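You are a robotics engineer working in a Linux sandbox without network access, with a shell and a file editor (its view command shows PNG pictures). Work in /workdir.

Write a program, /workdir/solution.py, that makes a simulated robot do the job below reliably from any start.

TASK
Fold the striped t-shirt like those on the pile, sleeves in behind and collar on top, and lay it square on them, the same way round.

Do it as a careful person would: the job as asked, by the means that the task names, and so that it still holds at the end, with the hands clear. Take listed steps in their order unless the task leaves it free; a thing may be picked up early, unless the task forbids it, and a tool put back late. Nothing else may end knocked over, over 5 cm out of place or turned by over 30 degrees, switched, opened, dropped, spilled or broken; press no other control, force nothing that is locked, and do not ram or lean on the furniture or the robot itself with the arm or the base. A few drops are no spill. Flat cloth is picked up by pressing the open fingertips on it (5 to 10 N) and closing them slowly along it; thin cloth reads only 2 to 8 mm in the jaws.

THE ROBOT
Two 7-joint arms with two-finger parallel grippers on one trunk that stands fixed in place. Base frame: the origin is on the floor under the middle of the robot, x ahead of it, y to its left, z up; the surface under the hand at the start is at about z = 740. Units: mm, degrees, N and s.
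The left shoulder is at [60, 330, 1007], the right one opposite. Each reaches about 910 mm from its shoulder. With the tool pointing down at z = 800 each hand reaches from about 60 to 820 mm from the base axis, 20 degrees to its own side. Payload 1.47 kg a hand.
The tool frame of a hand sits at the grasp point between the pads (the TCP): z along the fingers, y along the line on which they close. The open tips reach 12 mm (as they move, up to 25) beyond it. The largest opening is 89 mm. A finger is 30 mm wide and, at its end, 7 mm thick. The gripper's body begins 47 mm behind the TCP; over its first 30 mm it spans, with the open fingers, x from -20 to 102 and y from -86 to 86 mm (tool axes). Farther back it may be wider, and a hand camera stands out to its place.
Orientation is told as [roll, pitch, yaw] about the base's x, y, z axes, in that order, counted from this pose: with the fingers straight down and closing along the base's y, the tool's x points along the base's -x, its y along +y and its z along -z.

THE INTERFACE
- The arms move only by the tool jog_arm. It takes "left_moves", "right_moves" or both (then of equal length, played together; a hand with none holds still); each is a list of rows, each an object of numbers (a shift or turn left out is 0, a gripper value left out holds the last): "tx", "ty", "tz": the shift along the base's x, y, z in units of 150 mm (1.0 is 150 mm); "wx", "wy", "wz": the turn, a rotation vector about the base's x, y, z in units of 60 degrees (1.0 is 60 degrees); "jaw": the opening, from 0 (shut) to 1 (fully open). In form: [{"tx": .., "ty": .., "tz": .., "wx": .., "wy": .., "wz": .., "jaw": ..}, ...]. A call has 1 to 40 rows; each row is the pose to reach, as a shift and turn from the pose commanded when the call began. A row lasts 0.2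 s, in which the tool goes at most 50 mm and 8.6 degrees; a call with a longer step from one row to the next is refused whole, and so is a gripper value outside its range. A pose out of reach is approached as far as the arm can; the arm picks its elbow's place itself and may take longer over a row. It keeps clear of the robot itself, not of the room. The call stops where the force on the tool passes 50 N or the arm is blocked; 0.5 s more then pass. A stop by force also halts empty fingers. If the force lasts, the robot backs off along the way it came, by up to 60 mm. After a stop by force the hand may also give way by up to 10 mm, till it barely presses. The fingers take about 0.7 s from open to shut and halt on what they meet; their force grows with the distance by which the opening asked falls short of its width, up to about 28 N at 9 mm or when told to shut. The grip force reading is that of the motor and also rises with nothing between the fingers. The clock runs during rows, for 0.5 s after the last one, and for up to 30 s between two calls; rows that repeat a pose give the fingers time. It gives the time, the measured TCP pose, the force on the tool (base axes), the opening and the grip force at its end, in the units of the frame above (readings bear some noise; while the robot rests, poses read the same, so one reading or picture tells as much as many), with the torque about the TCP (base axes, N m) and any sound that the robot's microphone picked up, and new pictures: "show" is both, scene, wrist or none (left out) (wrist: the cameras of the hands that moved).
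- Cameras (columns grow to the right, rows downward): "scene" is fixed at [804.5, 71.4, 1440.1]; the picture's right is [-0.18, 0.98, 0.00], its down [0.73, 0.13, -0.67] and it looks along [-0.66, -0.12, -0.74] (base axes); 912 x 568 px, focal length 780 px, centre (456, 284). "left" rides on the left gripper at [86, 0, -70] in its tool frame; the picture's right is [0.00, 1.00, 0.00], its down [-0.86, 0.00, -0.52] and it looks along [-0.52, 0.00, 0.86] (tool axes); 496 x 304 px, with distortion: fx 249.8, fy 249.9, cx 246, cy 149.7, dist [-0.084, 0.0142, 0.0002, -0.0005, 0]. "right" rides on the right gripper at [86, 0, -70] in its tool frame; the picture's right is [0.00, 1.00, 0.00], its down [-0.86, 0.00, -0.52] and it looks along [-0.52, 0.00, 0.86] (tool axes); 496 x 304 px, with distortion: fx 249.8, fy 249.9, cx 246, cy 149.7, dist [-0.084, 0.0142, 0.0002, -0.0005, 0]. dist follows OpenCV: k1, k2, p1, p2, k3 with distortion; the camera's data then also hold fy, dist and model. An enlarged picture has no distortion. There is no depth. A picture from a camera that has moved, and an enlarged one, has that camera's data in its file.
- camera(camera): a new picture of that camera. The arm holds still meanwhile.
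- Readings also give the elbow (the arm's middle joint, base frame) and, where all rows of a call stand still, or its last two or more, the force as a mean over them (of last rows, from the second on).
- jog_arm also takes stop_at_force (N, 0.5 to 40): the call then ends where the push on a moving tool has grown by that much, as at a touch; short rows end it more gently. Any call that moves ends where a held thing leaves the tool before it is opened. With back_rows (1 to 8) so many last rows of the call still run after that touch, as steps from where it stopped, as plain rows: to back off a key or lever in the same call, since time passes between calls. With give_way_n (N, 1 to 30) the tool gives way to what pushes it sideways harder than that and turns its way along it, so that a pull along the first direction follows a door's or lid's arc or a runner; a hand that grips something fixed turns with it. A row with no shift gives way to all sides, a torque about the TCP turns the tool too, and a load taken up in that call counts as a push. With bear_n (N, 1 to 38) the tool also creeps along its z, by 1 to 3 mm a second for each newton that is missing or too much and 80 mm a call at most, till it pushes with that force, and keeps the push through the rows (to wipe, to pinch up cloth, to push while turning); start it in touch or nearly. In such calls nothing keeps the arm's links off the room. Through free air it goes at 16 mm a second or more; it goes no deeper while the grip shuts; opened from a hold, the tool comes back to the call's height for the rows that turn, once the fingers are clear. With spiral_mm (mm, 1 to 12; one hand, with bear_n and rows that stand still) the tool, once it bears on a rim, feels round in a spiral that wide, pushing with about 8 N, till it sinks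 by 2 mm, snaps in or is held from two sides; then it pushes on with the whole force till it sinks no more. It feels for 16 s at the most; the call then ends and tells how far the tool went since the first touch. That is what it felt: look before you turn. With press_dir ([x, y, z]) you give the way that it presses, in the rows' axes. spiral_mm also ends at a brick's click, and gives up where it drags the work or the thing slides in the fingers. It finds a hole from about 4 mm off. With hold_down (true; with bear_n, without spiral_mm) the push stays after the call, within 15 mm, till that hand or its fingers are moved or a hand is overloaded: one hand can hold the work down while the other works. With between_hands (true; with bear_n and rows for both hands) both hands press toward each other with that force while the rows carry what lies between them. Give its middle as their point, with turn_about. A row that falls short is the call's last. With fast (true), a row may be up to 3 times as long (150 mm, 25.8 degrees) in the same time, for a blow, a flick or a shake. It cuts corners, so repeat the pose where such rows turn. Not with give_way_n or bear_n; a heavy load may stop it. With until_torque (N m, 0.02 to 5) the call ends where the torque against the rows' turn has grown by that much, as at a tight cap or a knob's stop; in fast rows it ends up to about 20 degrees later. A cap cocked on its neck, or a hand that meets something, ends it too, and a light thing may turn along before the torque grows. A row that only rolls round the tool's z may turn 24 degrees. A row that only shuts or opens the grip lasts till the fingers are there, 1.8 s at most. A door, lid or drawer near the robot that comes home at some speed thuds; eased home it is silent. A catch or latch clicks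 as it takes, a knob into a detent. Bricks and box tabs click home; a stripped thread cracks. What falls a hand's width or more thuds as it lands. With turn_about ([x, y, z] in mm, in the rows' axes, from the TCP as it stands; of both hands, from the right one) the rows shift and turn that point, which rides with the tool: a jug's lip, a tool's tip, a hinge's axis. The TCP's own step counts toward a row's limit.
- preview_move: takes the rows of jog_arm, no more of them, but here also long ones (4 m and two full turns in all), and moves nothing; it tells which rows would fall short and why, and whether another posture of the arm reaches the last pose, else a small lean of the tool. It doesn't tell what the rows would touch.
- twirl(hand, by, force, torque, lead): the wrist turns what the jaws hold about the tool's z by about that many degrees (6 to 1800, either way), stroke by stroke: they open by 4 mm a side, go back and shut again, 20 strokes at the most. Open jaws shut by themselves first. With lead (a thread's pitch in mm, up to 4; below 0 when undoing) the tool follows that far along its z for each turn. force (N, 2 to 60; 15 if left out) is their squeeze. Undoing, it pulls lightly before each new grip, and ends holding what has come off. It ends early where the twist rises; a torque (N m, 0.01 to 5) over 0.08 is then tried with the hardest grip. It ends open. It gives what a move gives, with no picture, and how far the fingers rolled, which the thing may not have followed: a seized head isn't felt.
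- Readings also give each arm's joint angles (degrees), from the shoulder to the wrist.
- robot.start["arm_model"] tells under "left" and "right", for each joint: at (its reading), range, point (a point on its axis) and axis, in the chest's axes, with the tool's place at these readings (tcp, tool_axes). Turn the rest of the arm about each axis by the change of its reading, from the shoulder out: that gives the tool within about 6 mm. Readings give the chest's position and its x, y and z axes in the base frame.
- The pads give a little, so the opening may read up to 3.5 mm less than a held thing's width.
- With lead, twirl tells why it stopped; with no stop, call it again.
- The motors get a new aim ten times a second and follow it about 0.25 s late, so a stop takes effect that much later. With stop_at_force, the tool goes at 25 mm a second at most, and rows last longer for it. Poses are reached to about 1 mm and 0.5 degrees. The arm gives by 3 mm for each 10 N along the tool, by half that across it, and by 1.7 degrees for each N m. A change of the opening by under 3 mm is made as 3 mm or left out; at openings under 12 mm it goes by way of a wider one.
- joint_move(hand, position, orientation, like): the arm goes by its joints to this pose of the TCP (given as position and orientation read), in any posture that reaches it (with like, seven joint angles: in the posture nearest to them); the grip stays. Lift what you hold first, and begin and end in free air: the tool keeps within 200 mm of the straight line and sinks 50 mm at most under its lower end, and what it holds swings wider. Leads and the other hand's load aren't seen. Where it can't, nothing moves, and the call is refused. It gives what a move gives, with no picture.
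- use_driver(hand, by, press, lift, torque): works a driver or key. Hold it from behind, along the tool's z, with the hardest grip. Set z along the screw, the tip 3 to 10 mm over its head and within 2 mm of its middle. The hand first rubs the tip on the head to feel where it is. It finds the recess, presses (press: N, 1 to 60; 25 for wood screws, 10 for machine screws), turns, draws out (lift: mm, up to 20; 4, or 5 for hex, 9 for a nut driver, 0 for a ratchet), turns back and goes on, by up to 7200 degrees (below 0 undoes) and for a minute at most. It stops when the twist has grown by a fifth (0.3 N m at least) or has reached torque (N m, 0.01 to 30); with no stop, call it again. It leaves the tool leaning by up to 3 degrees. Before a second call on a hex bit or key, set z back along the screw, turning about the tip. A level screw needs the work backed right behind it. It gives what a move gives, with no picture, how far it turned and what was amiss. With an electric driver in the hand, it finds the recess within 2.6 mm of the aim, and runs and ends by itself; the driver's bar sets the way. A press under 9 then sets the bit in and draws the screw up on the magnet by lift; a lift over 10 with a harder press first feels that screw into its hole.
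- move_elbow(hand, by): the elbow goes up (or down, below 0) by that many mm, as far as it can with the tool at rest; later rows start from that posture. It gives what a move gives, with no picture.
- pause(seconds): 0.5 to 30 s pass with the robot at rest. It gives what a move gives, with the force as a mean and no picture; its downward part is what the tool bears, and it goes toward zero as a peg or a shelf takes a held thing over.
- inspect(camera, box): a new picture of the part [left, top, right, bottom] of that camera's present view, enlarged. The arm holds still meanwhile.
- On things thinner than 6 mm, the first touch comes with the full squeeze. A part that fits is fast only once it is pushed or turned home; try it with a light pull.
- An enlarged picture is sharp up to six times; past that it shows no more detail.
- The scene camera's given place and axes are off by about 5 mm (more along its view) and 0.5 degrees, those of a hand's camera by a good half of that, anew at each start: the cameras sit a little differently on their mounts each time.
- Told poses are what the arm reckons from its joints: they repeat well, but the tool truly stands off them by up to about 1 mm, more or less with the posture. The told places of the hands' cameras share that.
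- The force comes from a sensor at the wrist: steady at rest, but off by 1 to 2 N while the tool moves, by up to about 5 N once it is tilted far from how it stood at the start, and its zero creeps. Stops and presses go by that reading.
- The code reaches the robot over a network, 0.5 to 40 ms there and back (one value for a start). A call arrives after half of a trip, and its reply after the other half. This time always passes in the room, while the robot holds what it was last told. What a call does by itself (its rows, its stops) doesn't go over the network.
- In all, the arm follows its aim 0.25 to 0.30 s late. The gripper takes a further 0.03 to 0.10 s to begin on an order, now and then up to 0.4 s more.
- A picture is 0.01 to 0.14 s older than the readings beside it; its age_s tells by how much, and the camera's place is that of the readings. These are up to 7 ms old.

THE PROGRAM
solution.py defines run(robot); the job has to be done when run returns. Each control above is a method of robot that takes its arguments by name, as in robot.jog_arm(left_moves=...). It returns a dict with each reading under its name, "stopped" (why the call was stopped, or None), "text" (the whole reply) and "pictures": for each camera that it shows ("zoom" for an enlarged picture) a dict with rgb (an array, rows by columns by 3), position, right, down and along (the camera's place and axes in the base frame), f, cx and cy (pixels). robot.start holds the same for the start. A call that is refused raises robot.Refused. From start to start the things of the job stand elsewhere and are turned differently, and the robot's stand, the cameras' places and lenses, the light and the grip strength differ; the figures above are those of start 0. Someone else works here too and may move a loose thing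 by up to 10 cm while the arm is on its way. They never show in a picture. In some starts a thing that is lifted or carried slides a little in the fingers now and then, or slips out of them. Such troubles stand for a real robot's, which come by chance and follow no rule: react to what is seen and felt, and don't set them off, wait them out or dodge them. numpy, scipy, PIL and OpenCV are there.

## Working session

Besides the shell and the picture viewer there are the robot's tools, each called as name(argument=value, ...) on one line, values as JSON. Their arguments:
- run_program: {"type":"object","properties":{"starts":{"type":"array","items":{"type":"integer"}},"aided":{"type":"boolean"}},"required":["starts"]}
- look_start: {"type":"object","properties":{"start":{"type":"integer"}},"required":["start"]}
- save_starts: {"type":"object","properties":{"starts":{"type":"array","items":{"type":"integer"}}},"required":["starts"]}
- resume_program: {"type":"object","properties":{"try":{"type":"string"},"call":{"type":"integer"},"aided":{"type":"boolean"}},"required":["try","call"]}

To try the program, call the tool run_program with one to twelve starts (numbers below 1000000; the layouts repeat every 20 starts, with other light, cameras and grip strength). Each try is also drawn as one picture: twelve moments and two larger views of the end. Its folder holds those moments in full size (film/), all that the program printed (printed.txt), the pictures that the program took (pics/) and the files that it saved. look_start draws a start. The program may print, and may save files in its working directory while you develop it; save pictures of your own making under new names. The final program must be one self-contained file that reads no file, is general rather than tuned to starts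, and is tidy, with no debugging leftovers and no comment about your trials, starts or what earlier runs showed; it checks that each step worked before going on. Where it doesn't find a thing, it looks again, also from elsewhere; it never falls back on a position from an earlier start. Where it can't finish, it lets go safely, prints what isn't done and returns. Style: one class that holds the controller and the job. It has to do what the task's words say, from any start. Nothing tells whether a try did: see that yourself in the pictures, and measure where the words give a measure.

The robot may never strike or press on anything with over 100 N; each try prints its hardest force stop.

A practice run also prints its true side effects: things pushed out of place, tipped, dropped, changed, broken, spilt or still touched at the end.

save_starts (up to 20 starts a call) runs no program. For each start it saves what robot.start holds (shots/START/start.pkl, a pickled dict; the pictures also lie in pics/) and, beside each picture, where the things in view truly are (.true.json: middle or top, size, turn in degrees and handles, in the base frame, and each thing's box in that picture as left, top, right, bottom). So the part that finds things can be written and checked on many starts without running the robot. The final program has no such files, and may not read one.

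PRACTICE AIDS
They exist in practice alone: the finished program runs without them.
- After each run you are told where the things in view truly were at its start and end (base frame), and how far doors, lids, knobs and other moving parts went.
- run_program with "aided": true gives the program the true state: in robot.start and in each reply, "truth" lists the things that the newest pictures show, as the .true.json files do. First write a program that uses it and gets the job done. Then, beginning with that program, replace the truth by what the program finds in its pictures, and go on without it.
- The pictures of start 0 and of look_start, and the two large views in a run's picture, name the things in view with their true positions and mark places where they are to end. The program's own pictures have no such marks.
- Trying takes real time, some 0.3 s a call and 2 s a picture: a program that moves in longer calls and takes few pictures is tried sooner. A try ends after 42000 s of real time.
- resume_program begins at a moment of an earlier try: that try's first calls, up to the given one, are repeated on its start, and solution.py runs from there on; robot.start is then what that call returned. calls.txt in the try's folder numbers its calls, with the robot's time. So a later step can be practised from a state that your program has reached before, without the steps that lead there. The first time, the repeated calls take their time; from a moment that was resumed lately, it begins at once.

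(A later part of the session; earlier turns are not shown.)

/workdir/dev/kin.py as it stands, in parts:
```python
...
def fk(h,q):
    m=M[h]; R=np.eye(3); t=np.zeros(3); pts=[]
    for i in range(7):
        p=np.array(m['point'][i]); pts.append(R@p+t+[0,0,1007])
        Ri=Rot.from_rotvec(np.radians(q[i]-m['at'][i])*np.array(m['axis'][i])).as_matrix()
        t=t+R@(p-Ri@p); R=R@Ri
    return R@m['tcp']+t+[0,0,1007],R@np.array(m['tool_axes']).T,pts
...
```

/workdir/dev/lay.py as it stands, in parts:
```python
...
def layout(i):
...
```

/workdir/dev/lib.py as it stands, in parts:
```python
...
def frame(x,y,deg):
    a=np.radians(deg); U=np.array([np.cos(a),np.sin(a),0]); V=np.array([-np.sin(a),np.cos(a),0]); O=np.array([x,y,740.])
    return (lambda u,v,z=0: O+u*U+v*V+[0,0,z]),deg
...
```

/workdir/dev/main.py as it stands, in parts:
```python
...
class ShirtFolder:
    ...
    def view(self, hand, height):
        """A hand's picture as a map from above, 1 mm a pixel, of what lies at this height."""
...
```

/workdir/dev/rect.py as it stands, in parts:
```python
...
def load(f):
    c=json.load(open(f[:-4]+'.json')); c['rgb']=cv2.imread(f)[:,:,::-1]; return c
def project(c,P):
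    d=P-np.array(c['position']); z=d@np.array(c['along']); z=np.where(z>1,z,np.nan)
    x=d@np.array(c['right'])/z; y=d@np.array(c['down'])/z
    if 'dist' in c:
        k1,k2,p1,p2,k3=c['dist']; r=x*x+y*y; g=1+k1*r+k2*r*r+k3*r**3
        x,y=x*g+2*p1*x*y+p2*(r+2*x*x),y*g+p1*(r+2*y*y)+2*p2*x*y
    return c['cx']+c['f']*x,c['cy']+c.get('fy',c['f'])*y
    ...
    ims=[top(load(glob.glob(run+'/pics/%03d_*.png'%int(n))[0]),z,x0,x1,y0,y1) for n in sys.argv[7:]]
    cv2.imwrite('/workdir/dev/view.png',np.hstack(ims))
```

```bash
cd /workdir; for d in runs/016_*; do echo $d $(tail -1 $d/log.txt | cut -c1-200); grep -c FAIL $d/log.txt; done; cat runs/016_start101/log.txt | cut -c1-330
```

```text
runs/016_start100 >> laid {'origin': [326.1, -338.7], 'angle': -17.0, 'width': 177.5, 'length': 184.0, 'span': 192.1} [-3.0, 5.0, -24.0, 5.0] [85.0, 3.0]
0
runs/016_start101 >> laid {'origin': [426.2, -372.1], 'angle': -20.2, 'width': 174.6, 'length': 179.4, 'span': 184.0} [-4.0, 2.0, -13.0, 10.0] [83.0, 0.0]
2
runs/016_start103 rise:141 t=43.1 real=690 [328, 10, 933] g40.3 F1 | [600, 34, 905] g40.3 F0
2
runs/016_start108 >> laid {'origin': [290.4, -183.1], 'angle': -28.9, 'width': 181.8, 'length': 177.4, 'span': 191.8} [-3.0, -1.0, -12.0, 17.0] [83.0, -0.0]
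1
runs/016_start110 >> laid {'origin': [425.5, -237.9], 'angle': 9.1, 'width': 168.3, 'length': 182.2, 'span': 180.6} [-1.0, 8.0, -3.0, 17.0] [86.0, 1.0]
3
runs/016_start114 rise:141 t=101.5 real=2053 [418, 82, 959] g39.6 F0 | [406, -227, 963] g40.8 F0
6
runs/016_start116 >> laid {'origin': [306.0, -274.9], 'angle': -21.0, 'width': 177.0, 'length': 178.6, 'span': 193.9} [5.0, 10.0, -7.0, 22.0] [93.0, -8.0]
2
runs/016_start119 >> laid {'origin': [268.4, -425.7], 'angle': 10.7, 'width': 169.4, 'length': 175.8, 'span': 179.1} [-2.0, 2.0, -9.0, 10.0] [83.0, -1.0]
1
rise:141 t=0.8 real=2  [442, 137, 1050] g88.8 F0 | [490, -295, 1034] g88.8 F0
search:274 t=2.3 real=6  [320, 60, 1099] g88.8 F0 | [321, -330, 1100] g88.8 F1
look_down_on:288 t=5.0 real=17  [321, 60, 1100] g88.8 F0 | [556, -418, 975] g88.8 F0
look_down_on:288 t=6.1 real=22  [321, 60, 1100] g88.8 F0 | [548, -416, 974] g88.8 F0
>> pile {'origin': [427.0, -376.8], 'angle': -17.9, 'width': 159.1, 'length': 174.4, 'span': 161.2, 'height': 42.8, 'middle': {'origin': [510.0, -403.6], 'angle': -17.9}}
look_at_shirt:316 t=8.3 real=29  [414, 54, 1130] g88.8 F0 | [426, -176, 1130] g88.8 F0
   TRUE [544.0, -54.0, 742.0] [[354.0, 71.0, 742.0], [369.0, -198.0, 744.0], [642.0, -258.0, 743.0], [620.0, 160.0, 743.0]] neck [704.0, -45.0, 742.0] top 749.0 1.0
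>> frames {'origin': [357.5, -66.6], 'angle': 3.1} {'origin': [359.0, -65.0], 'angle': 3.3} [0.02, 0.02]
>> flat {'origin': [358.3, -65.9], 'angle': 3.3, 'width': 269.2, 'length': 354.7, 'span': 431.0}
>> edge 1 [134.0, 135.0, 135.0, 135.0, 135.0, 134.0, 135.0, 135.0, 135.0, 135.0, 135.0, 135.0, 178.0, 188.0, 198.0, 207.0, 215.0, 207.0, 178.0, 153.0]
>> edge -1 [135.0, 135.0, 134.0, 135.0, 135.0, 135.0, 135.0, 135.0, 135.0, 134.0, 135.0, 135.0, 179.0, 189.0, 199.0, 209.0, 215.0, 207.0, 177.0, 150.0]
fold_side:382 t=11.7 real=42  [651, 32, 815] g40.0 F0 | [376, 14, 814] g40.0 F1
>> unmoved 0
pinch:156 t=13.2 real=52  [651, 31, 776] g40.0 F0 | [377, 13, 775] g40.0 F0
pinch:158 t=21.1 real=380  [652, 30, 767] g4.8 F7 | [377, 14, 768] g5.2 F7
fold_side:391 t=26.1 real=554  [648, 58, 771] g4.4 F0 | [373, 37, 774] g4.4 F0
fold_side:393 t=28.8 real=599  [646, 106, 841] g17.6 F0 | [372, 88, 840] g17.6 F0
rise:141 t=30.7 real=605  [646, 106, 931] g17.6 F0 | [372, 88, 933] g17.6 F0
look_at_shirt:316 t=33.6 real=614  [418, 53, 1130] g88.8 F0 | [430, -177, 1129] g88.8 F0
   TRUE [546.0, -48.0, 745.0] [[361.0, -5.0, 742.0], [374.0, -174.0, 742.0], [650.0, -224.0, 743.0], [619.0, -23.0, 741.0]] neck [701.0, -10.0, 742.0] top 759.0 0.8
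>> frames {'origin': [358.8, -42.4], 'angle': 3.9} {'origin': [360.1, -36.3], 'angle': 3.9} [0.0, 0.03]
>> edge 1 [79.0, 79.0, 79.0, 78.0, 78.0, 78.0, 77.0, 77.0, 77.0, 77.0, 77.0, 78.0, 77.0, 77.0, 78.0, 78.0, 80.0, 82.0, 82.0, 82.0]
>> edge -1 [137.0, 137.0, 137.0, 137.0, 136.0, 135.0, 136.0, 135.0, 134.0, 134.0, 135.0, 135.0, 176.0, 186.0, 195.0, 202.0, 212.0, 208.0, 180.0, 151.0]
fold_side:382 t=39.1 real=634 FAIL [393, -79, 977] g46.0 F0 | [633, -110, 960] g46.4 F0 left hand out of reach, approached as far as the arm can: row 7 (row 7: the arm would meet the other arm; short by 25.0 mm and 0.0 degrees)
    joints [-70.3, -25.4, 109.9, 100.6, 25.1, 72.3, -143.0] [-11.1, 37.1, 47.0, 77.6, -27.2, 76.8, -147.1]
fold_side:382 t=41.2 real=640  [386, -116, 816] g46.0 F0 | [661, -99, 814] g46.4 F0
>> unmoved 0
pinch:156 t=42.8 real=652  [387, -115, 774] g46.0 F0 | [663, -99, 775] g46.4 F1
pinch:158 t=50.3 real=919  [388, -116, 767] g4.0 F7 | [663, -98, 767] g4.4 F6
fold_side:391 t=55.3 real=1084  [387, -140, 772] g3.6 F0 | [662, -127, 771] g4.4 F0
fold_side:393 t=58.0 real=1120  [392, -185, 842] g17.6 F1 | [668, -175, 840] g18.4 F0
rise:141 t=59.4 real=1125 FAIL [392, -185, 902] g17.6 F0 | [667, -174, 931] g18.4 F0 left hand out of reach, approached as far as the arm can: row 3 (row 3: the arm is stretched; short by 30.0 mm and 0.0 degrees)
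    joints [-110.7, -70.3, 135.1, 21.4, 28.1, 114.2, -125.2] [-40.7, 53.0, 66.9, 84.6, -16.5, 63.3, -165.5]
look_at_shirt:316 t=62.6 real=1134  [417, 75, 1130] g88.4 F0 | [433, -154, 1131] g88.8 F0
   TRUE [544.0, -54.0, 747.0] [[359.0, -13.0, 742.0], [370.0, -95.0, 742.0], [637.0, -21.0, 749.0], [616.0, -29.0, 741.0]] neck [699.0, -41.0, 742.0] top 763.0 0.59
>> frames {'origin': [360.6, -82.3], 'angle': 5.6} {'origin': [361.0, -72.3], 'angle': 5.3} [0.02, 0.0]
>> edge 1 [96.0, 96.0, 95.0, 95.0, 95.0, 94.0, 94.0, 93.0, 92.0, 91.0, 90.0, 89.0, 88.0, 87.0, 87.0, 87.0, 87.0, 87.0, 86.0, 86.0]
>> edge -1 [74.0, 75.0, 75.0, 76.0, 77.0, 78.0, 78.0, 80.0, 80.0, 81.0, 82.0, 82.0, 82.0, 83.0, 84.0, 84.0, 86.0, 86.0, 86.0, 87.0]
>> strip {'origin': [359.9, -65.4], 'angle': 3.0, 'width': 171.0, 'length': 351.5, 'span': 174.3}
set_crosswise:147 t=73.4 real=1173  [431, 181, 984] g88.4 F0 | [430, -180, 984] g88.8 F0
fold_onto_pile:416 t=75.7 real=1180  [527, 6, 828] g49.6 F0 | [534, -117, 829] g49.6 F0
>> unmoved 4
pinch:156 t=77.3 real=1194  [527, 5, 782] g49.6 F0 | [533, -116, 783] g49.6 F0
pinch:158 t=85.7 real=1494  [529, 5, 772] g7.6 F7 | [535, -116, 771] g8.0 F8
fold_onto_pile:430 t=88.0 real=1579  [533, 6, 985] g7.2 F1 | [538, -117, 986] g8.0 F0
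fold_onto_pile:432 t=91.5 real=1695  [592, -364, 979] g6.8 F1 | [555, -480, 980] g7.6 F0
fold_onto_pile:435 t=94.5 real=1802  [467, -324, 832] g6.8 F0 | [429, -440, 833] g7.2 F0
fold_onto_pile:437 t=97.8 real=1842  [476, -327, 956] g35.6 F0 | [438, -444, 956] g36.4 F0
set_crosswise:147 t=109.2 real=1870  [430, 180, 985] g35.6 F0 | [430, -180, 985] g36.4 F0
look_down_on:288 t=111.0 real=1874  [430, 180, 985] g35.6 F0 | [550, -417, 1006] g88.8 F1
>> laid {'origin': [426.2, -372.1], 'angle': -20.2, 'width': 174.6, 'length': 179.4, 'span': 184.0} [-4.0, 2.0, -13.0, 10.0] [83.0, 0.0]
```

```bash
cd /workdir; for d in runs/016_*; do echo "== $d"; grep -A1 FAIL $d/log.txt | cut -c1-260 | grep -v '^--'; done; cat > dev/ends.py <<'E'
import sys,glob,re; sys.path.insert(0,'/workdir/dev')
from rect import *; from lay import *
ims=[]
for d in sorted(glob.glob('/workdir/runs/%s_*'%sys.argv[1])):
    n=int(d.split('start')[1]); x,y,b=layout(n%20)[1]; G,_=frame(x,y,b)
    f=sorted(glob.glob(d+'/pics/*_right.png'))[-1]; c=load(f); s=1.6
    U,V=np.meshgrid(np.arange(130,-130,-1/s),np.arange(130,-130,-1/s),indexing='ij')
    P=G(0,0,60)+U[...,None]*(G(1,0)-G(0,0))+V[...,None]*(G(0,1)-G(0,0))
    u,v=project(c,P); im=cv2.remap(np.ascontiguousarray(c['rgb'][:,:,::-1]),np.nan_to_num(u,nan=-9).astype('f4'),np.nan_to_num(v,nan=-9).astype('f4'),cv2.INTER_CUBIC)
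    cv2.rectangle(im,(int((130-81.5)*s),int((130-89)*s)),(int((130+81.5)*s),int((130+89)*s)),(255,0,255),1)
    cv2.putText(im,str(n),(4,18),0,.6,(0,255,255),2); ims.append(im)
while len(ims)%4: ims.append(np.zeros_like(ims[0]))
cv2.imwrite('/workdir/dev/view.png',np.vstack([np.hstack(ims[i:i+4]) for i in range(0,len(ims),4)]))
E
python3 dev/ends.py 016
```

```text
== runs/016_start100
== runs/016_start101
fold_side:382 t=39.1 real=634 FAIL [393, -79, 977] g46.0 F0 | [633, -110, 960] g46.4 F0 left hand out of reach, approached as far as the arm can: row 7 (row 7: the arm would meet the other arm; short by 25.0 mm and 0.0 degrees)
    joints [-70.3, -25.4, 109.9, 100.6, 25.1, 72.3, -143.0] [-11.1, 37.1, 47.0, 77.6, -27.2, 76.8, -147.1]
rise:141 t=59.4 real=1125 FAIL [392, -185, 902] g17.6 F0 | [667, -174, 931] g18.4 F0 left hand out of reach, approached as far as the arm can: row 3 (row 3: the arm is stretched; short by 30.0 mm and 0.0 degrees)
    joints [-110.7, -70.3, 135.1, 21.4, 28.1, 114.2, -125.2] [-40.7, 53.0, 66.9, 84.6, -16.5, 63.3, -165.5]
== runs/016_start103
fold_side:382 t=39.6 real=679 FAIL [329, 13, 955] g40.3 F0 | [600, 34, 937] g40.3 F0 left hand out of reach, approached as far as the arm can: row 8 (row 8: the arm would meet the other arm; short by 26.0 mm and 0.0 degrees)
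    joints [-97.2, 11.3, 148.5, 129.3, -6.7, 60.4, -116.0] [-126.6, -42.6, 147.8, 66.4, 21.8, 76.7, -165.5]
fold_side:382 t=40.5 real=682 FAIL [328, 10, 933] g40.3 F0 | [600, 34, 906] g40.3 F1 left hand out of reach, approached as far as the arm can: row 1 (row 1: the arm would meet the other arm; short by 13.0 mm and 0.0 degrees)
    joints [-96.7, 9.3, 147.7, 131.3, -5.8, 56.5, -116.5] [-128.4, -42.6, 152.1, 70.2, 19.6, 71.8, -164.8]
== runs/016_start108
rise:141 t=56.4 real=1164 FAIL [592, 242, 931] g18.5 F1 | [316, 251, 904] g18.1 F0 right hand out of reach, approached as far as the arm can: row 3 (row 3: the arm is stretched; short by 30.0 mm and 0.0 degrees)
    joints [114.0, -57.6, -95.4, 104.9, -27.8, 63.7, -160.7] [-106.0, -71.7, 134.5, 16.3, 35.8, 111.8, -115.2]
== runs/016_start110
fold_side:391 t=57.1 real=1046 FAIL [542, 259, 772] g4.3 F0 | [272, 197, 780] g3.7 F1 right hand out of reach, approached as far as the arm can: row 22 (row 22: the arm would meet the other arm; short by 13.0 mm and 0.0 degrees)
    joints [-74.5, 66.9, 71.2, 126.0, -49.8, 38.3, -145.6] [55.7, 67.0, 40.2, 53.5, -44.9, 103.3, -100.2]
fold_side:392 t=58.5 real=1093 FAIL [543, 259, 775] g4.3 F1 | [273, 199, 782] g3.7 F0 right hand out of reach, approached as far as the arm can: row 4 (row 4: the arm would meet the other arm; short by 13.0 mm and 0.0 degrees)
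    joints [-74.3, 66.4, 71.4, 126.0, -49.7, 38.1, -145.3] [56.0, 67.0, 39.9, 52.9, -44.8, 103.6, -100.6]
fold_side:393 t=59.8 real=1122 FAIL [544, 259, 777] g18.3 F0 | [273, 199, 782] g17.7 F1 right hand out of reach, approached as far as the arm can: row 1 (row 1: the arm would meet the other arm; short by 11.0 mm and 0.0 degrees)
    joints [-74.5, 66.1, 71.6, 126.2, -49.7, 37.9, -144.8] [56.0, 67.0, 39.9, 52.9, -44.8, 103.6, -100.6]
== runs/016_start114
fold_side:393 t=32.0 real=702 FAIL [528, 203, 794] g18.0 F3 | [260, 141, 804] g18.0 F0 left hand out of reach, approached as far as the arm can: row 5 (row 5: the arm would meet the other arm; short by 11.0 mm and 0.0 degrees)
    joints [-77.3, 106.4, 89.6, 128.5, -88.4, 70.4, -117.9] [81.2, 42.7, -9.4, 84.0, -10.1, 82.6, -117.1]
fold_side:382 t=39.9 real=729 FAIL [299, -20, 946] g40.4 F0 | [568, 24, 934] g40.4 F0 left hand out of reach, approached as far as the arm can: row 7 (row 7: the arm would meet the other arm; short by 14.0 mm and 0.0 degrees)
    joints [-37.8, 39.6, 106.1, 125.9, -40.1, 71.8, -80.4] [10.8, 35.4, 34.1, 79.1, -20.1, 71.7, -145.8]
fold_onto_pile:435 t=93.8 real=1921 FAIL [376, -281, 871] g6.8 F1 | [320, -388, 886] g6.8 F1 right hand out of reach, approached as far as the arm can: row 9 (row 9: the arm would meet the robot's body; short by 20.0 mm and 4.0 degrees)
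    joints [15.5, 60.1, 65.5, 83.0, -47.7, 52.4, -43.2] [-134.8, 108.5, 115.6, 168.8, -73.0, 94.8, 155.9]
fold_onto_pile:437 t=95.1 real=1949 FAIL [369, -276, 861] g7.2 F1 | [320, -388, 886] g8.0 F1 right hand out of reach, approached as far as the arm can: row 1 (row 1: the arm would meet the robot's body; short by 17.0 mm and 3.0 degrees)
    joints [15.6, 60.8, 65.4, 83.1, -46.5, 53.6, -43.2] [-135.0, 108.4, 115.5, 168.9, -73.1, 94.7, 156.2]
set_crosswise:147 t=96.7 real=1987 FAIL [392, -112, 905] g9.6 F1 | [359, -314, 922] g7.6 F0 stopped in row 5 (left hand): the held thing left the tool; the commanded pose is now the measured one
    joints [-15.6, 43.0, 77.8, 110.2, -39.8, 55.2, -35.7] [-109.2, 84.5, 123.3, 157.0, -62.5, 86.0, 162.5]
set_crosswise:147 t=98.7 real=2027 FAIL [417, 82, 959] g9.6 F0 | [406, -227, 963] g7.6 F1 right hand out of reach, approached as far as the arm can: row 6 (row 6: joint 3, 7 at its end (1 is at the shoulder); short by 3.0 mm and 1.0 degrees)
    joints [-54.0, 49.7, 105.4, 121.5, -44.1, 78.0, -88.7] [-157.6, 24.4, 175.1, 142.3, -3.3, 57.6, 175.1]
== runs/016_start116
fold_side:382 t=35.3 real=500 FAIL [346, -46, 946] g39.8 F0 | [621, -24, 935] g40.2 F0 left hand out of reach, approached as far as the arm can: row 8 (row 8: the arm would meet the other arm; short by 13.0 mm and 0.0 degrees)
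    joints [-83.5, -2.3, 135.9, 118.7, 1.7, 59.4, -121.3] [3.4, 41.3, 39.4, 71.9, -25.6, 75.2, -145.1]
fold_onto_pile:435 t=86.1 real=1657 FAIL [364, -234, 850] g6.2 F0 | [320, -349, 859] g5.9 F1 right hand out of reach, approached as far as the arm can: row 10 (row 10: the arm would meet the robot's body; short by 11.0 mm and 1.0 degrees)
    joints [-95.6, -34.1, 150.0, 99.7, 46.4, 40.7, -88.5] [-167.8, 51.1, 145.1, 176.2, -21.5, 39.8, 115.0]
== runs/016_start119
fold_side:382 t=37.7 real=675 FAIL [314, -64, 952] g40.4 F1 | [584, -93, 937] g40.4 F0 left hand out of reach, approached as far as the arm can: row 8 (row 8: the arm would meet the other arm; short by 24.0 mm and 0.0 degrees)
    joints [-76.1, -0.8, 133.2, 118.9, 0.5, 60.4, -125.6] [2.8, 23.6, 26.0, 93.6, -11.4, 65.4, -145.5]
```

View /workdir/dev/view.png

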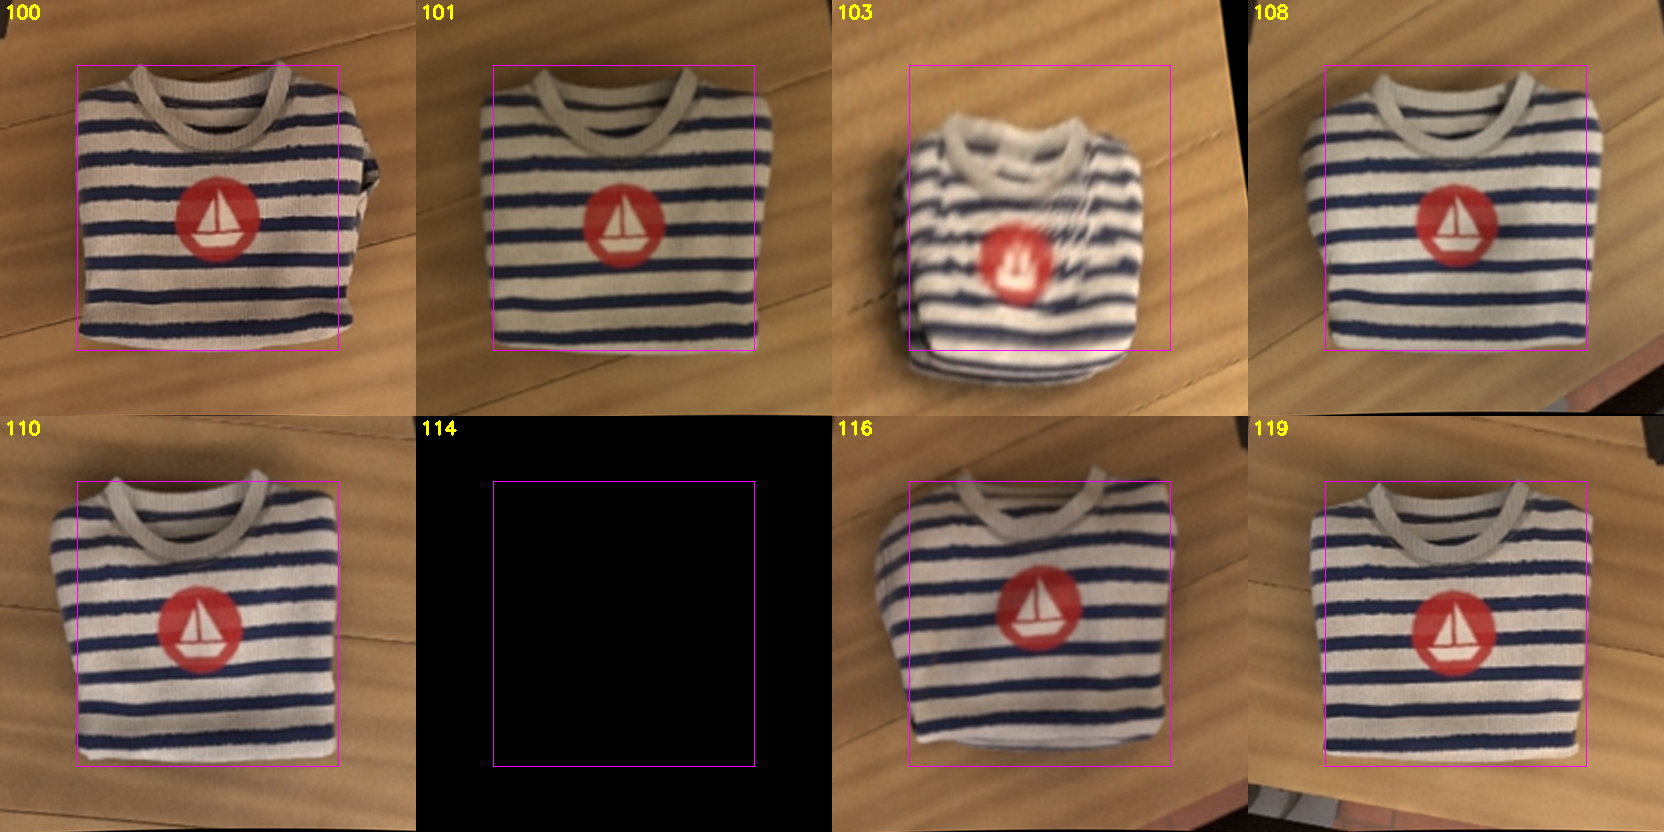

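```bash
cd /workdir/dev; cat > k6.py <<'E'
import sys,glob,re; sys.path.insert(0,'/workdir/dev')
from kin import *
np.set_printoptions(precision=0,suppress=True,linewidth=220)
def seg(a,b,c,d):
    t=np.linspace(0,1,30)[:,None]; return np.linalg.norm((a+t*(b-a))[:,None]-(c+t*(d-c))[None],axis=-1).min()
def links(h,q):
    p,R,pts=fk(h,q); z=R[:,2]
    return dict(up=(pts[1],pts[3]),fore=(pts[3],pts[4]),wr=(pts[4],p-247*z),hand=(p-247*z,p-60*z),cam=(p-200*z+40*R[:,0],p-70*z+86*R[:,0]))
def swivel(h,q):
    p,R,pts=fk(h,q); n=pts[4]-pts[1]; n/=np.linalg.norm(n); e=pts[3]-pts[1]; e-=n*(e@n); up=np.array([0,0,1.])-n*n[2]; up/=np.linalg.norm(up); out=np.cross(up,n)*(1 if h=='left' else -1)
    return np.degrees(np.arctan2(e@out,e@up))
if __name__=='__main__':
  for f in sorted(glob.glob('/workdir/runs/%s_*/log.txt'%sys.argv[1])):
    L=open(f).read().split('\n')
    for i,l in enumerate(L):
        if l.startswith('    joints'):
            ql,qr=[eval(x) for x in re.findall(r'\[.*?\]',l)]
            A,B=links('left',ql),links('right',qr)
            d=sorted((round(seg(*A[a],*B[b])),a,b) for a in A for b in B)[:2]
            print(f[-11:-8],L[i-1][:14],re.findall(r'\(row.*?: (.*?);',L[i-1]),d,'elb',A['up'][1],B['up'][1],'sw %.0f %.0f'%(swivel('left',ql),swivel('right',qr)))
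E
python3 k6.py 016; python3 - <<'E'
import sys,pickle; sys.path.insert(0,'/workdir/dev')
from k6 import *
for i in range(0,20,3):
    s=pickle.load(open(f'/workdir/shots/{i}/start.pkl','rb')); print(i,[ (np.round(s[h+'_joint angles']),round(swivel(h,s[h+'_joint angles']))) for h in('left','right')])
E
```

```text
101 fold_side:382  ['the arm would meet the other arm'] [(154, 'hand', 'fore'), (154, 'wr', 'fore')] elb [  59.  180. 1264.] [ 269. -332. 1219.] sw -27 28
101 rise:141 t=59. ['the arm is stretched'] [(117, 'hand', 'fore'), (117, 'wr', 'fore')] elb [ 197.   73. 1071.] [ 278. -454. 1167.] sw 136 49
103 fold_side:382  ['the arm would meet the other arm'] [(104, 'hand', 'fore'), (105, 'wr', 'fore')] elb [  86.  347. 1303.] [ 220. -161. 1193.] sw 7 -22
103 fold_side:382  ['the arm would meet the other arm'] [(104, 'hand', 'fore'), (105, 'wr', 'fore')] elb [  88.  337. 1303.] [ 224. -163. 1191.] sw 6 -19
108 rise:141 t=56. ['the arm is stretched'] [(155, 'fore', 'hand'), (155, 'fore', 'wr')] elb [ 209.  537. 1160.] [ 176.  -62. 1064.] sw 60 136
110 fold_side:391  ['the arm would meet the other arm'] [(168, 'up', 'cam'), (177, 'up', 'hand')] elb [ 182.  583. 1106.] [ 193.  -75. 1085.] sw 61 36
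110 fold_side:392  ['the arm would meet the other arm'] [(168, 'up', 'cam'), (177, 'up', 'hand')] elb [ 182.  581. 1109.] [ 192.  -75. 1085.] sw 61 36
110 fold_side:393  ['the arm would meet the other arm'] [(168, 'up', 'cam'), (177, 'up', 'hand')] elb [ 181.  581. 1111.] [ 192.  -75. 1085.] sw 61 36
114 fold_side:393  ['the arm would meet the other arm'] [(167, 'up', 'cam'), (177, 'up', 'hand')] elb [173. 593. 924.] [ 105.  -97. 1187.] sw 105 -6
114 fold_side:382  ['the arm would meet the other arm'] [(152, 'hand', 'fore'), (152, 'wr', 'fore')] elb [ 230.  398. 1242.] [ 256. -263. 1221.] sw 44 20
114 fold_onto_pile ["the arm would meet the robot's body"] [(83, 'cam', 'hand'), (157, 'hand', 'hand')] elb [ 302.  213. 1134.] [-107. -566.  936.] sw 53 107
114 fold_onto_pile ["the arm would meet the robot's body"] [(82, 'cam', 'hand'), (159, 'hand', 'hand')] elb [ 304.  212. 1131.] [-108. -565.  936.] sw 53 106
114 set_crosswise: [] [(147, 'cam', 'hand'), (223, 'cam', 'cam')] elb [ 274.  336. 1214.] [   6. -617. 1064.] sw 44 85
114 set_crosswise: ['joint 3, 7 at its end (1 is at the shoulder)'] [(288, 'cam', 'hand'), (313, 'cam', 'cam')] elb [ 227.  474. 1207.] [  -6. -362. 1295.] sw 56 2
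116 fold_side:382  ['the arm would meet the other arm'] [(153, 'hand', 'fore'), (153, 'wr', 'fore')] elb [  91.  277. 1298.] [ 281. -284. 1200.] sw -2 26
116 fold_onto_pile ["the arm would meet the robot's body"] [(86, 'cam', 'hand'), (159, 'hand', 'hand')] elb [ 106.  132. 1224.] [-130. -402. 1225.] sw -16 30
119 fold_side:382  ['the arm would meet the other arm'] [(161, 'hand', 'fore'), (161, 'wr', 'fore')] elb [  88.  282. 1299.] [ 219. -299. 1257.] sw -1 11
0 [(array([  38.,  -19.,  -15.,  120.,   -5.,   78., -155.]), 7), (array([  80.,  -23.,  -57.,  127.,  -21.,   67., -147.]), 23)]
3 [(array([  40.,  -14.,  -14.,  115.,   -3.,   78., -153.]), 4), (array([  83.,  -20.,  -50.,  118.,  -16.,   76., -141.]), 20)]
6 [(array([  39.,  -12.,  -13.,  125.,   -3.,   66., -153.]), 3), (array([  83.,  -28.,  -50.,  120.,  -21.,   80., -139.]), 28)]
9 [(array([  57.,  -10.,  -27.,  114.,   -5.,   76., -148.]), 6), (array([  76.,  -41.,  -42.,  122.,  -26.,   91., -139.]), 42)]
12 [(array([  39.,  -16.,  -14.,  123.,   -4.,   72., -154.]), 5), (array([  53.,   -9.,  -24.,  121.,   -4.,   67., -149.]), 4)]
15 [(array([  38.,  -20.,  -16.,  123.,   -5.,   76., -155.]), 7), (array([  32.,   -6.,   -3.,  120.,   -0.,   66., -151.]), 0)]
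18 [(array([  37.,  -23.,  -16.,  124.,   -6.,   79., -156.]), 9), (array([  84.,  -25.,  -50.,  116.,  -19.,   82., -139.]), 26)]
```

View /workdir/runs/016_start114/film.png

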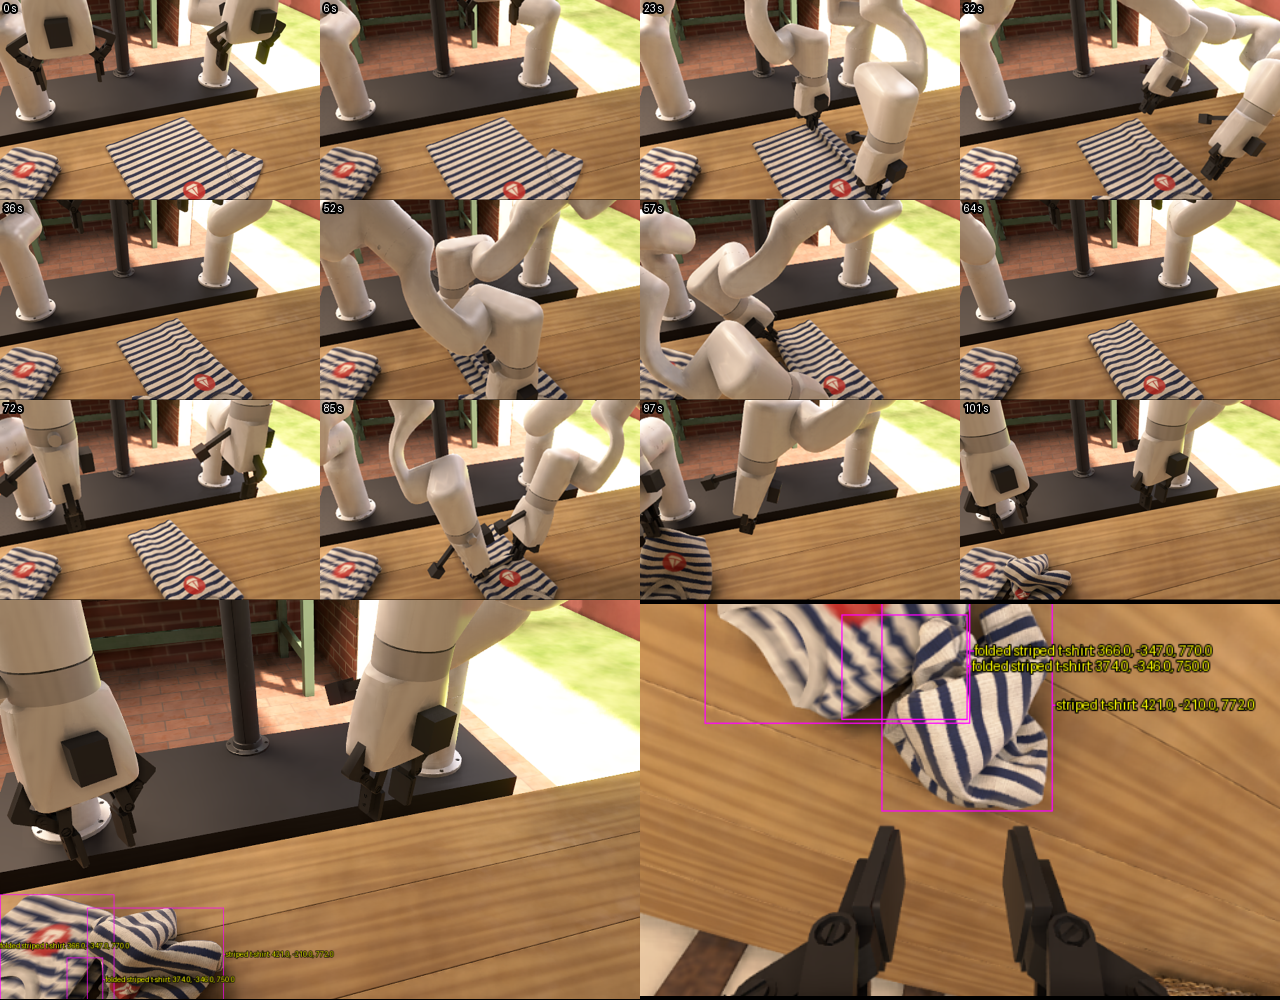

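```bash
cd /workdir; cat > dev/edges.py <<'E'
import sys,glob,re,numpy as np
for f in sorted(glob.glob('/workdir/runs/%s_*/log.txt'%sys.argv[1])):
    L=open(f).read().split('\n'); out=[]
    for l in L:
        if l.startswith('>> edge'):
            s=l.split()[2]; e=np.array(eval(l[l.index('['):])).astype(int)
            if e.max()<170: out.append('%s%s'%('L' if s=='1' else 'R',e[[0,6,12,16,19]].tolist()))
        if l.startswith('>> strip'): d=eval(l[9:]); out.append('w%.0f/%.0f'%(d['width'],d['span']))
        if l.startswith('>> pile'): out.append('pile%.0f'%eval(l[8:])['width'])
        if l.startswith('>> laid'): d=eval(l[8:l.index('}')+1]); out.append('laid w%.0f/%.0f l%.0f %s'%(d['width'],d['span'],d['length'],l[l.index('}')+2:]))
    print(f.split('start')[1].split('/')[0],' '.join(out).replace(', ',','))
E
python3 dev/edges.py 016; grep TRUE runs/016_start100/log.txt runs/016_start108/log.txt | cut -c30-; python3 - <<'E'
import cv2,glob,numpy as np
ims=[]
for r in ('100','108','116'):
    fs=sorted(glob.glob('/workdir/runs/016_start%s/map*_right.jpg'%r)); print([f[-15:] for f in fs])
    ims+= [cv2.imread(f)[130:700,330:760] for f in fs if f[-12:-10] in('10','14')]
cv2.imwrite('/workdir/dev/view.png',cv2.resize(np.hstack(ims),None,fx=.75,fy=.75,interpolation=cv2.INTER_AREA))
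E
```

```text
100 pile159 L[78,79,78,82,83] L[94,91,87,86,86] R[77,79,81,81,82] w169/172 laid w178/192 l184 [-3.0,5.0,-24.0,5.0] [85.0,3.0]
101 pile159 L[79,77,77,80,82] L[96,94,88,87,86] R[74,78,82,86,87] w171/174 laid w175/184 l179 [-4.0,2.0,-13.0,10.0] [83.0,0.0]
103 pile160 L[77,79,79,83,85]
108 pile160 R[78,79,82,84,85] R[87,88,88,89,88] L[79,82,81,83,86] w169/177 laid w182/192 l177 [-3.0,-1.0,-12.0,17.0] [83.0,-0.0]
110 pile160 R[76,77,81,83,85] R[81,82,85,86,86] L[76,77,78,81,84] w161/172 laid w168/181 l182 [-1.0,8.0,-3.0,17.0] [86.0,1.0]
114 pile155 L[75,74,74,78,80] L[86,86,84,87,87] R[70,73,79,81,81] w162/171
116 pile160 L[77,78,79,81,83] L[93,92,88,91,92] R[76,77,82,83,84] w170/178 laid w177/194 l179 [5.0,10.0,-7.0,22.0] [93.0,-8.0]
119 pile158 L[77,77,77,79,82] L[85,85,84,85,85] R[72,74,79,83,84] w162/171 laid w169/179 l176 [-2.0,2.0,-9.0,10.0] [83.0,-1.0]
TRUE [461.0, -4.0, 742.0] [[267.0, 112.0, 742.0], [292.0, -156.0, 744.0], [568.0, -204.0, 743.0], [528.0, 212.0, 743.0]] neck [621.0, 11.0, 742.0] top 749.0 1.0
TRUE [460.0, 2.0, 745.0] [[273.0, 39.0, 742.0], [293.0, -127.0, 742.0], [570.0, -171.0, 743.0], [540.0, 15.0, 741.0]] neck [615.0, 45.0, 742.0] top 759.0 0.8
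TRUE [460.0, 2.0, 747.0] [[275.0, 36.0, 742.0], [286.0, -50.0, 741.0], [546.0, 39.0, 745.0], [540.0, 8.0, 741.0]] neck [616.0, 15.0, 742.0] top 763.0 0.59
TRUE [470.0, 123.0, 742.0] [[300.0, 272.0, 742.0], [277.0, 4.0, 744.0], [539.0, -93.0, 743.0], [575.0, 323.0, 743.0]] neck [630.0, 109.0, 742.0] top 749.0 1.0
TRUE [468.0, 116.0, 745.0] [[297.0, 242.0, 742.0], [284.0, 77.0, 741.0], [550.0, 110.0, 741.0], [572.0, 293.0, 743.0]] neck [623.0, 80.0, 742.0] top 757.0 0.81
TRUE [469.0, 119.0, 748.0] [[290.0, 169.0, 742.0], [288.0, 85.0, 742.0], [547.0, 122.0, 741.0], [552.0, 89.0, 749.0]] neck [624.0, 111.0, 742.0] top 765.0 0.58
['map02_right.jpg', 'map03_right.jpg', 'map04_right.jpg', 'map06_right.jpg', 'map08_right.jpg', 'map10_right.jpg', 'map12_right.jpg', 'map14_right.jpg', 'map16_right.jpg', 'map17_right.jpg']
['map02_right.jpg', 'map03_right.jpg', 'map04_right.jpg', 'map06_right.jpg', 'map08_right.jpg', 'map10_right.jpg', 'map12_right.jpg', 'map14_right.jpg', 'map16_right.jpg', 'map17_right.jpg']
['map02_right.jpg', 'map03_right.jpg', 'map04_right.jpg', 'map06_right.jpg', 'map08_right.jpg', 'map10_right.jpg', 'map12_right.jpg', 'map14_right.jpg', 'map16_right.jpg', 'map17_right.jpg']
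```

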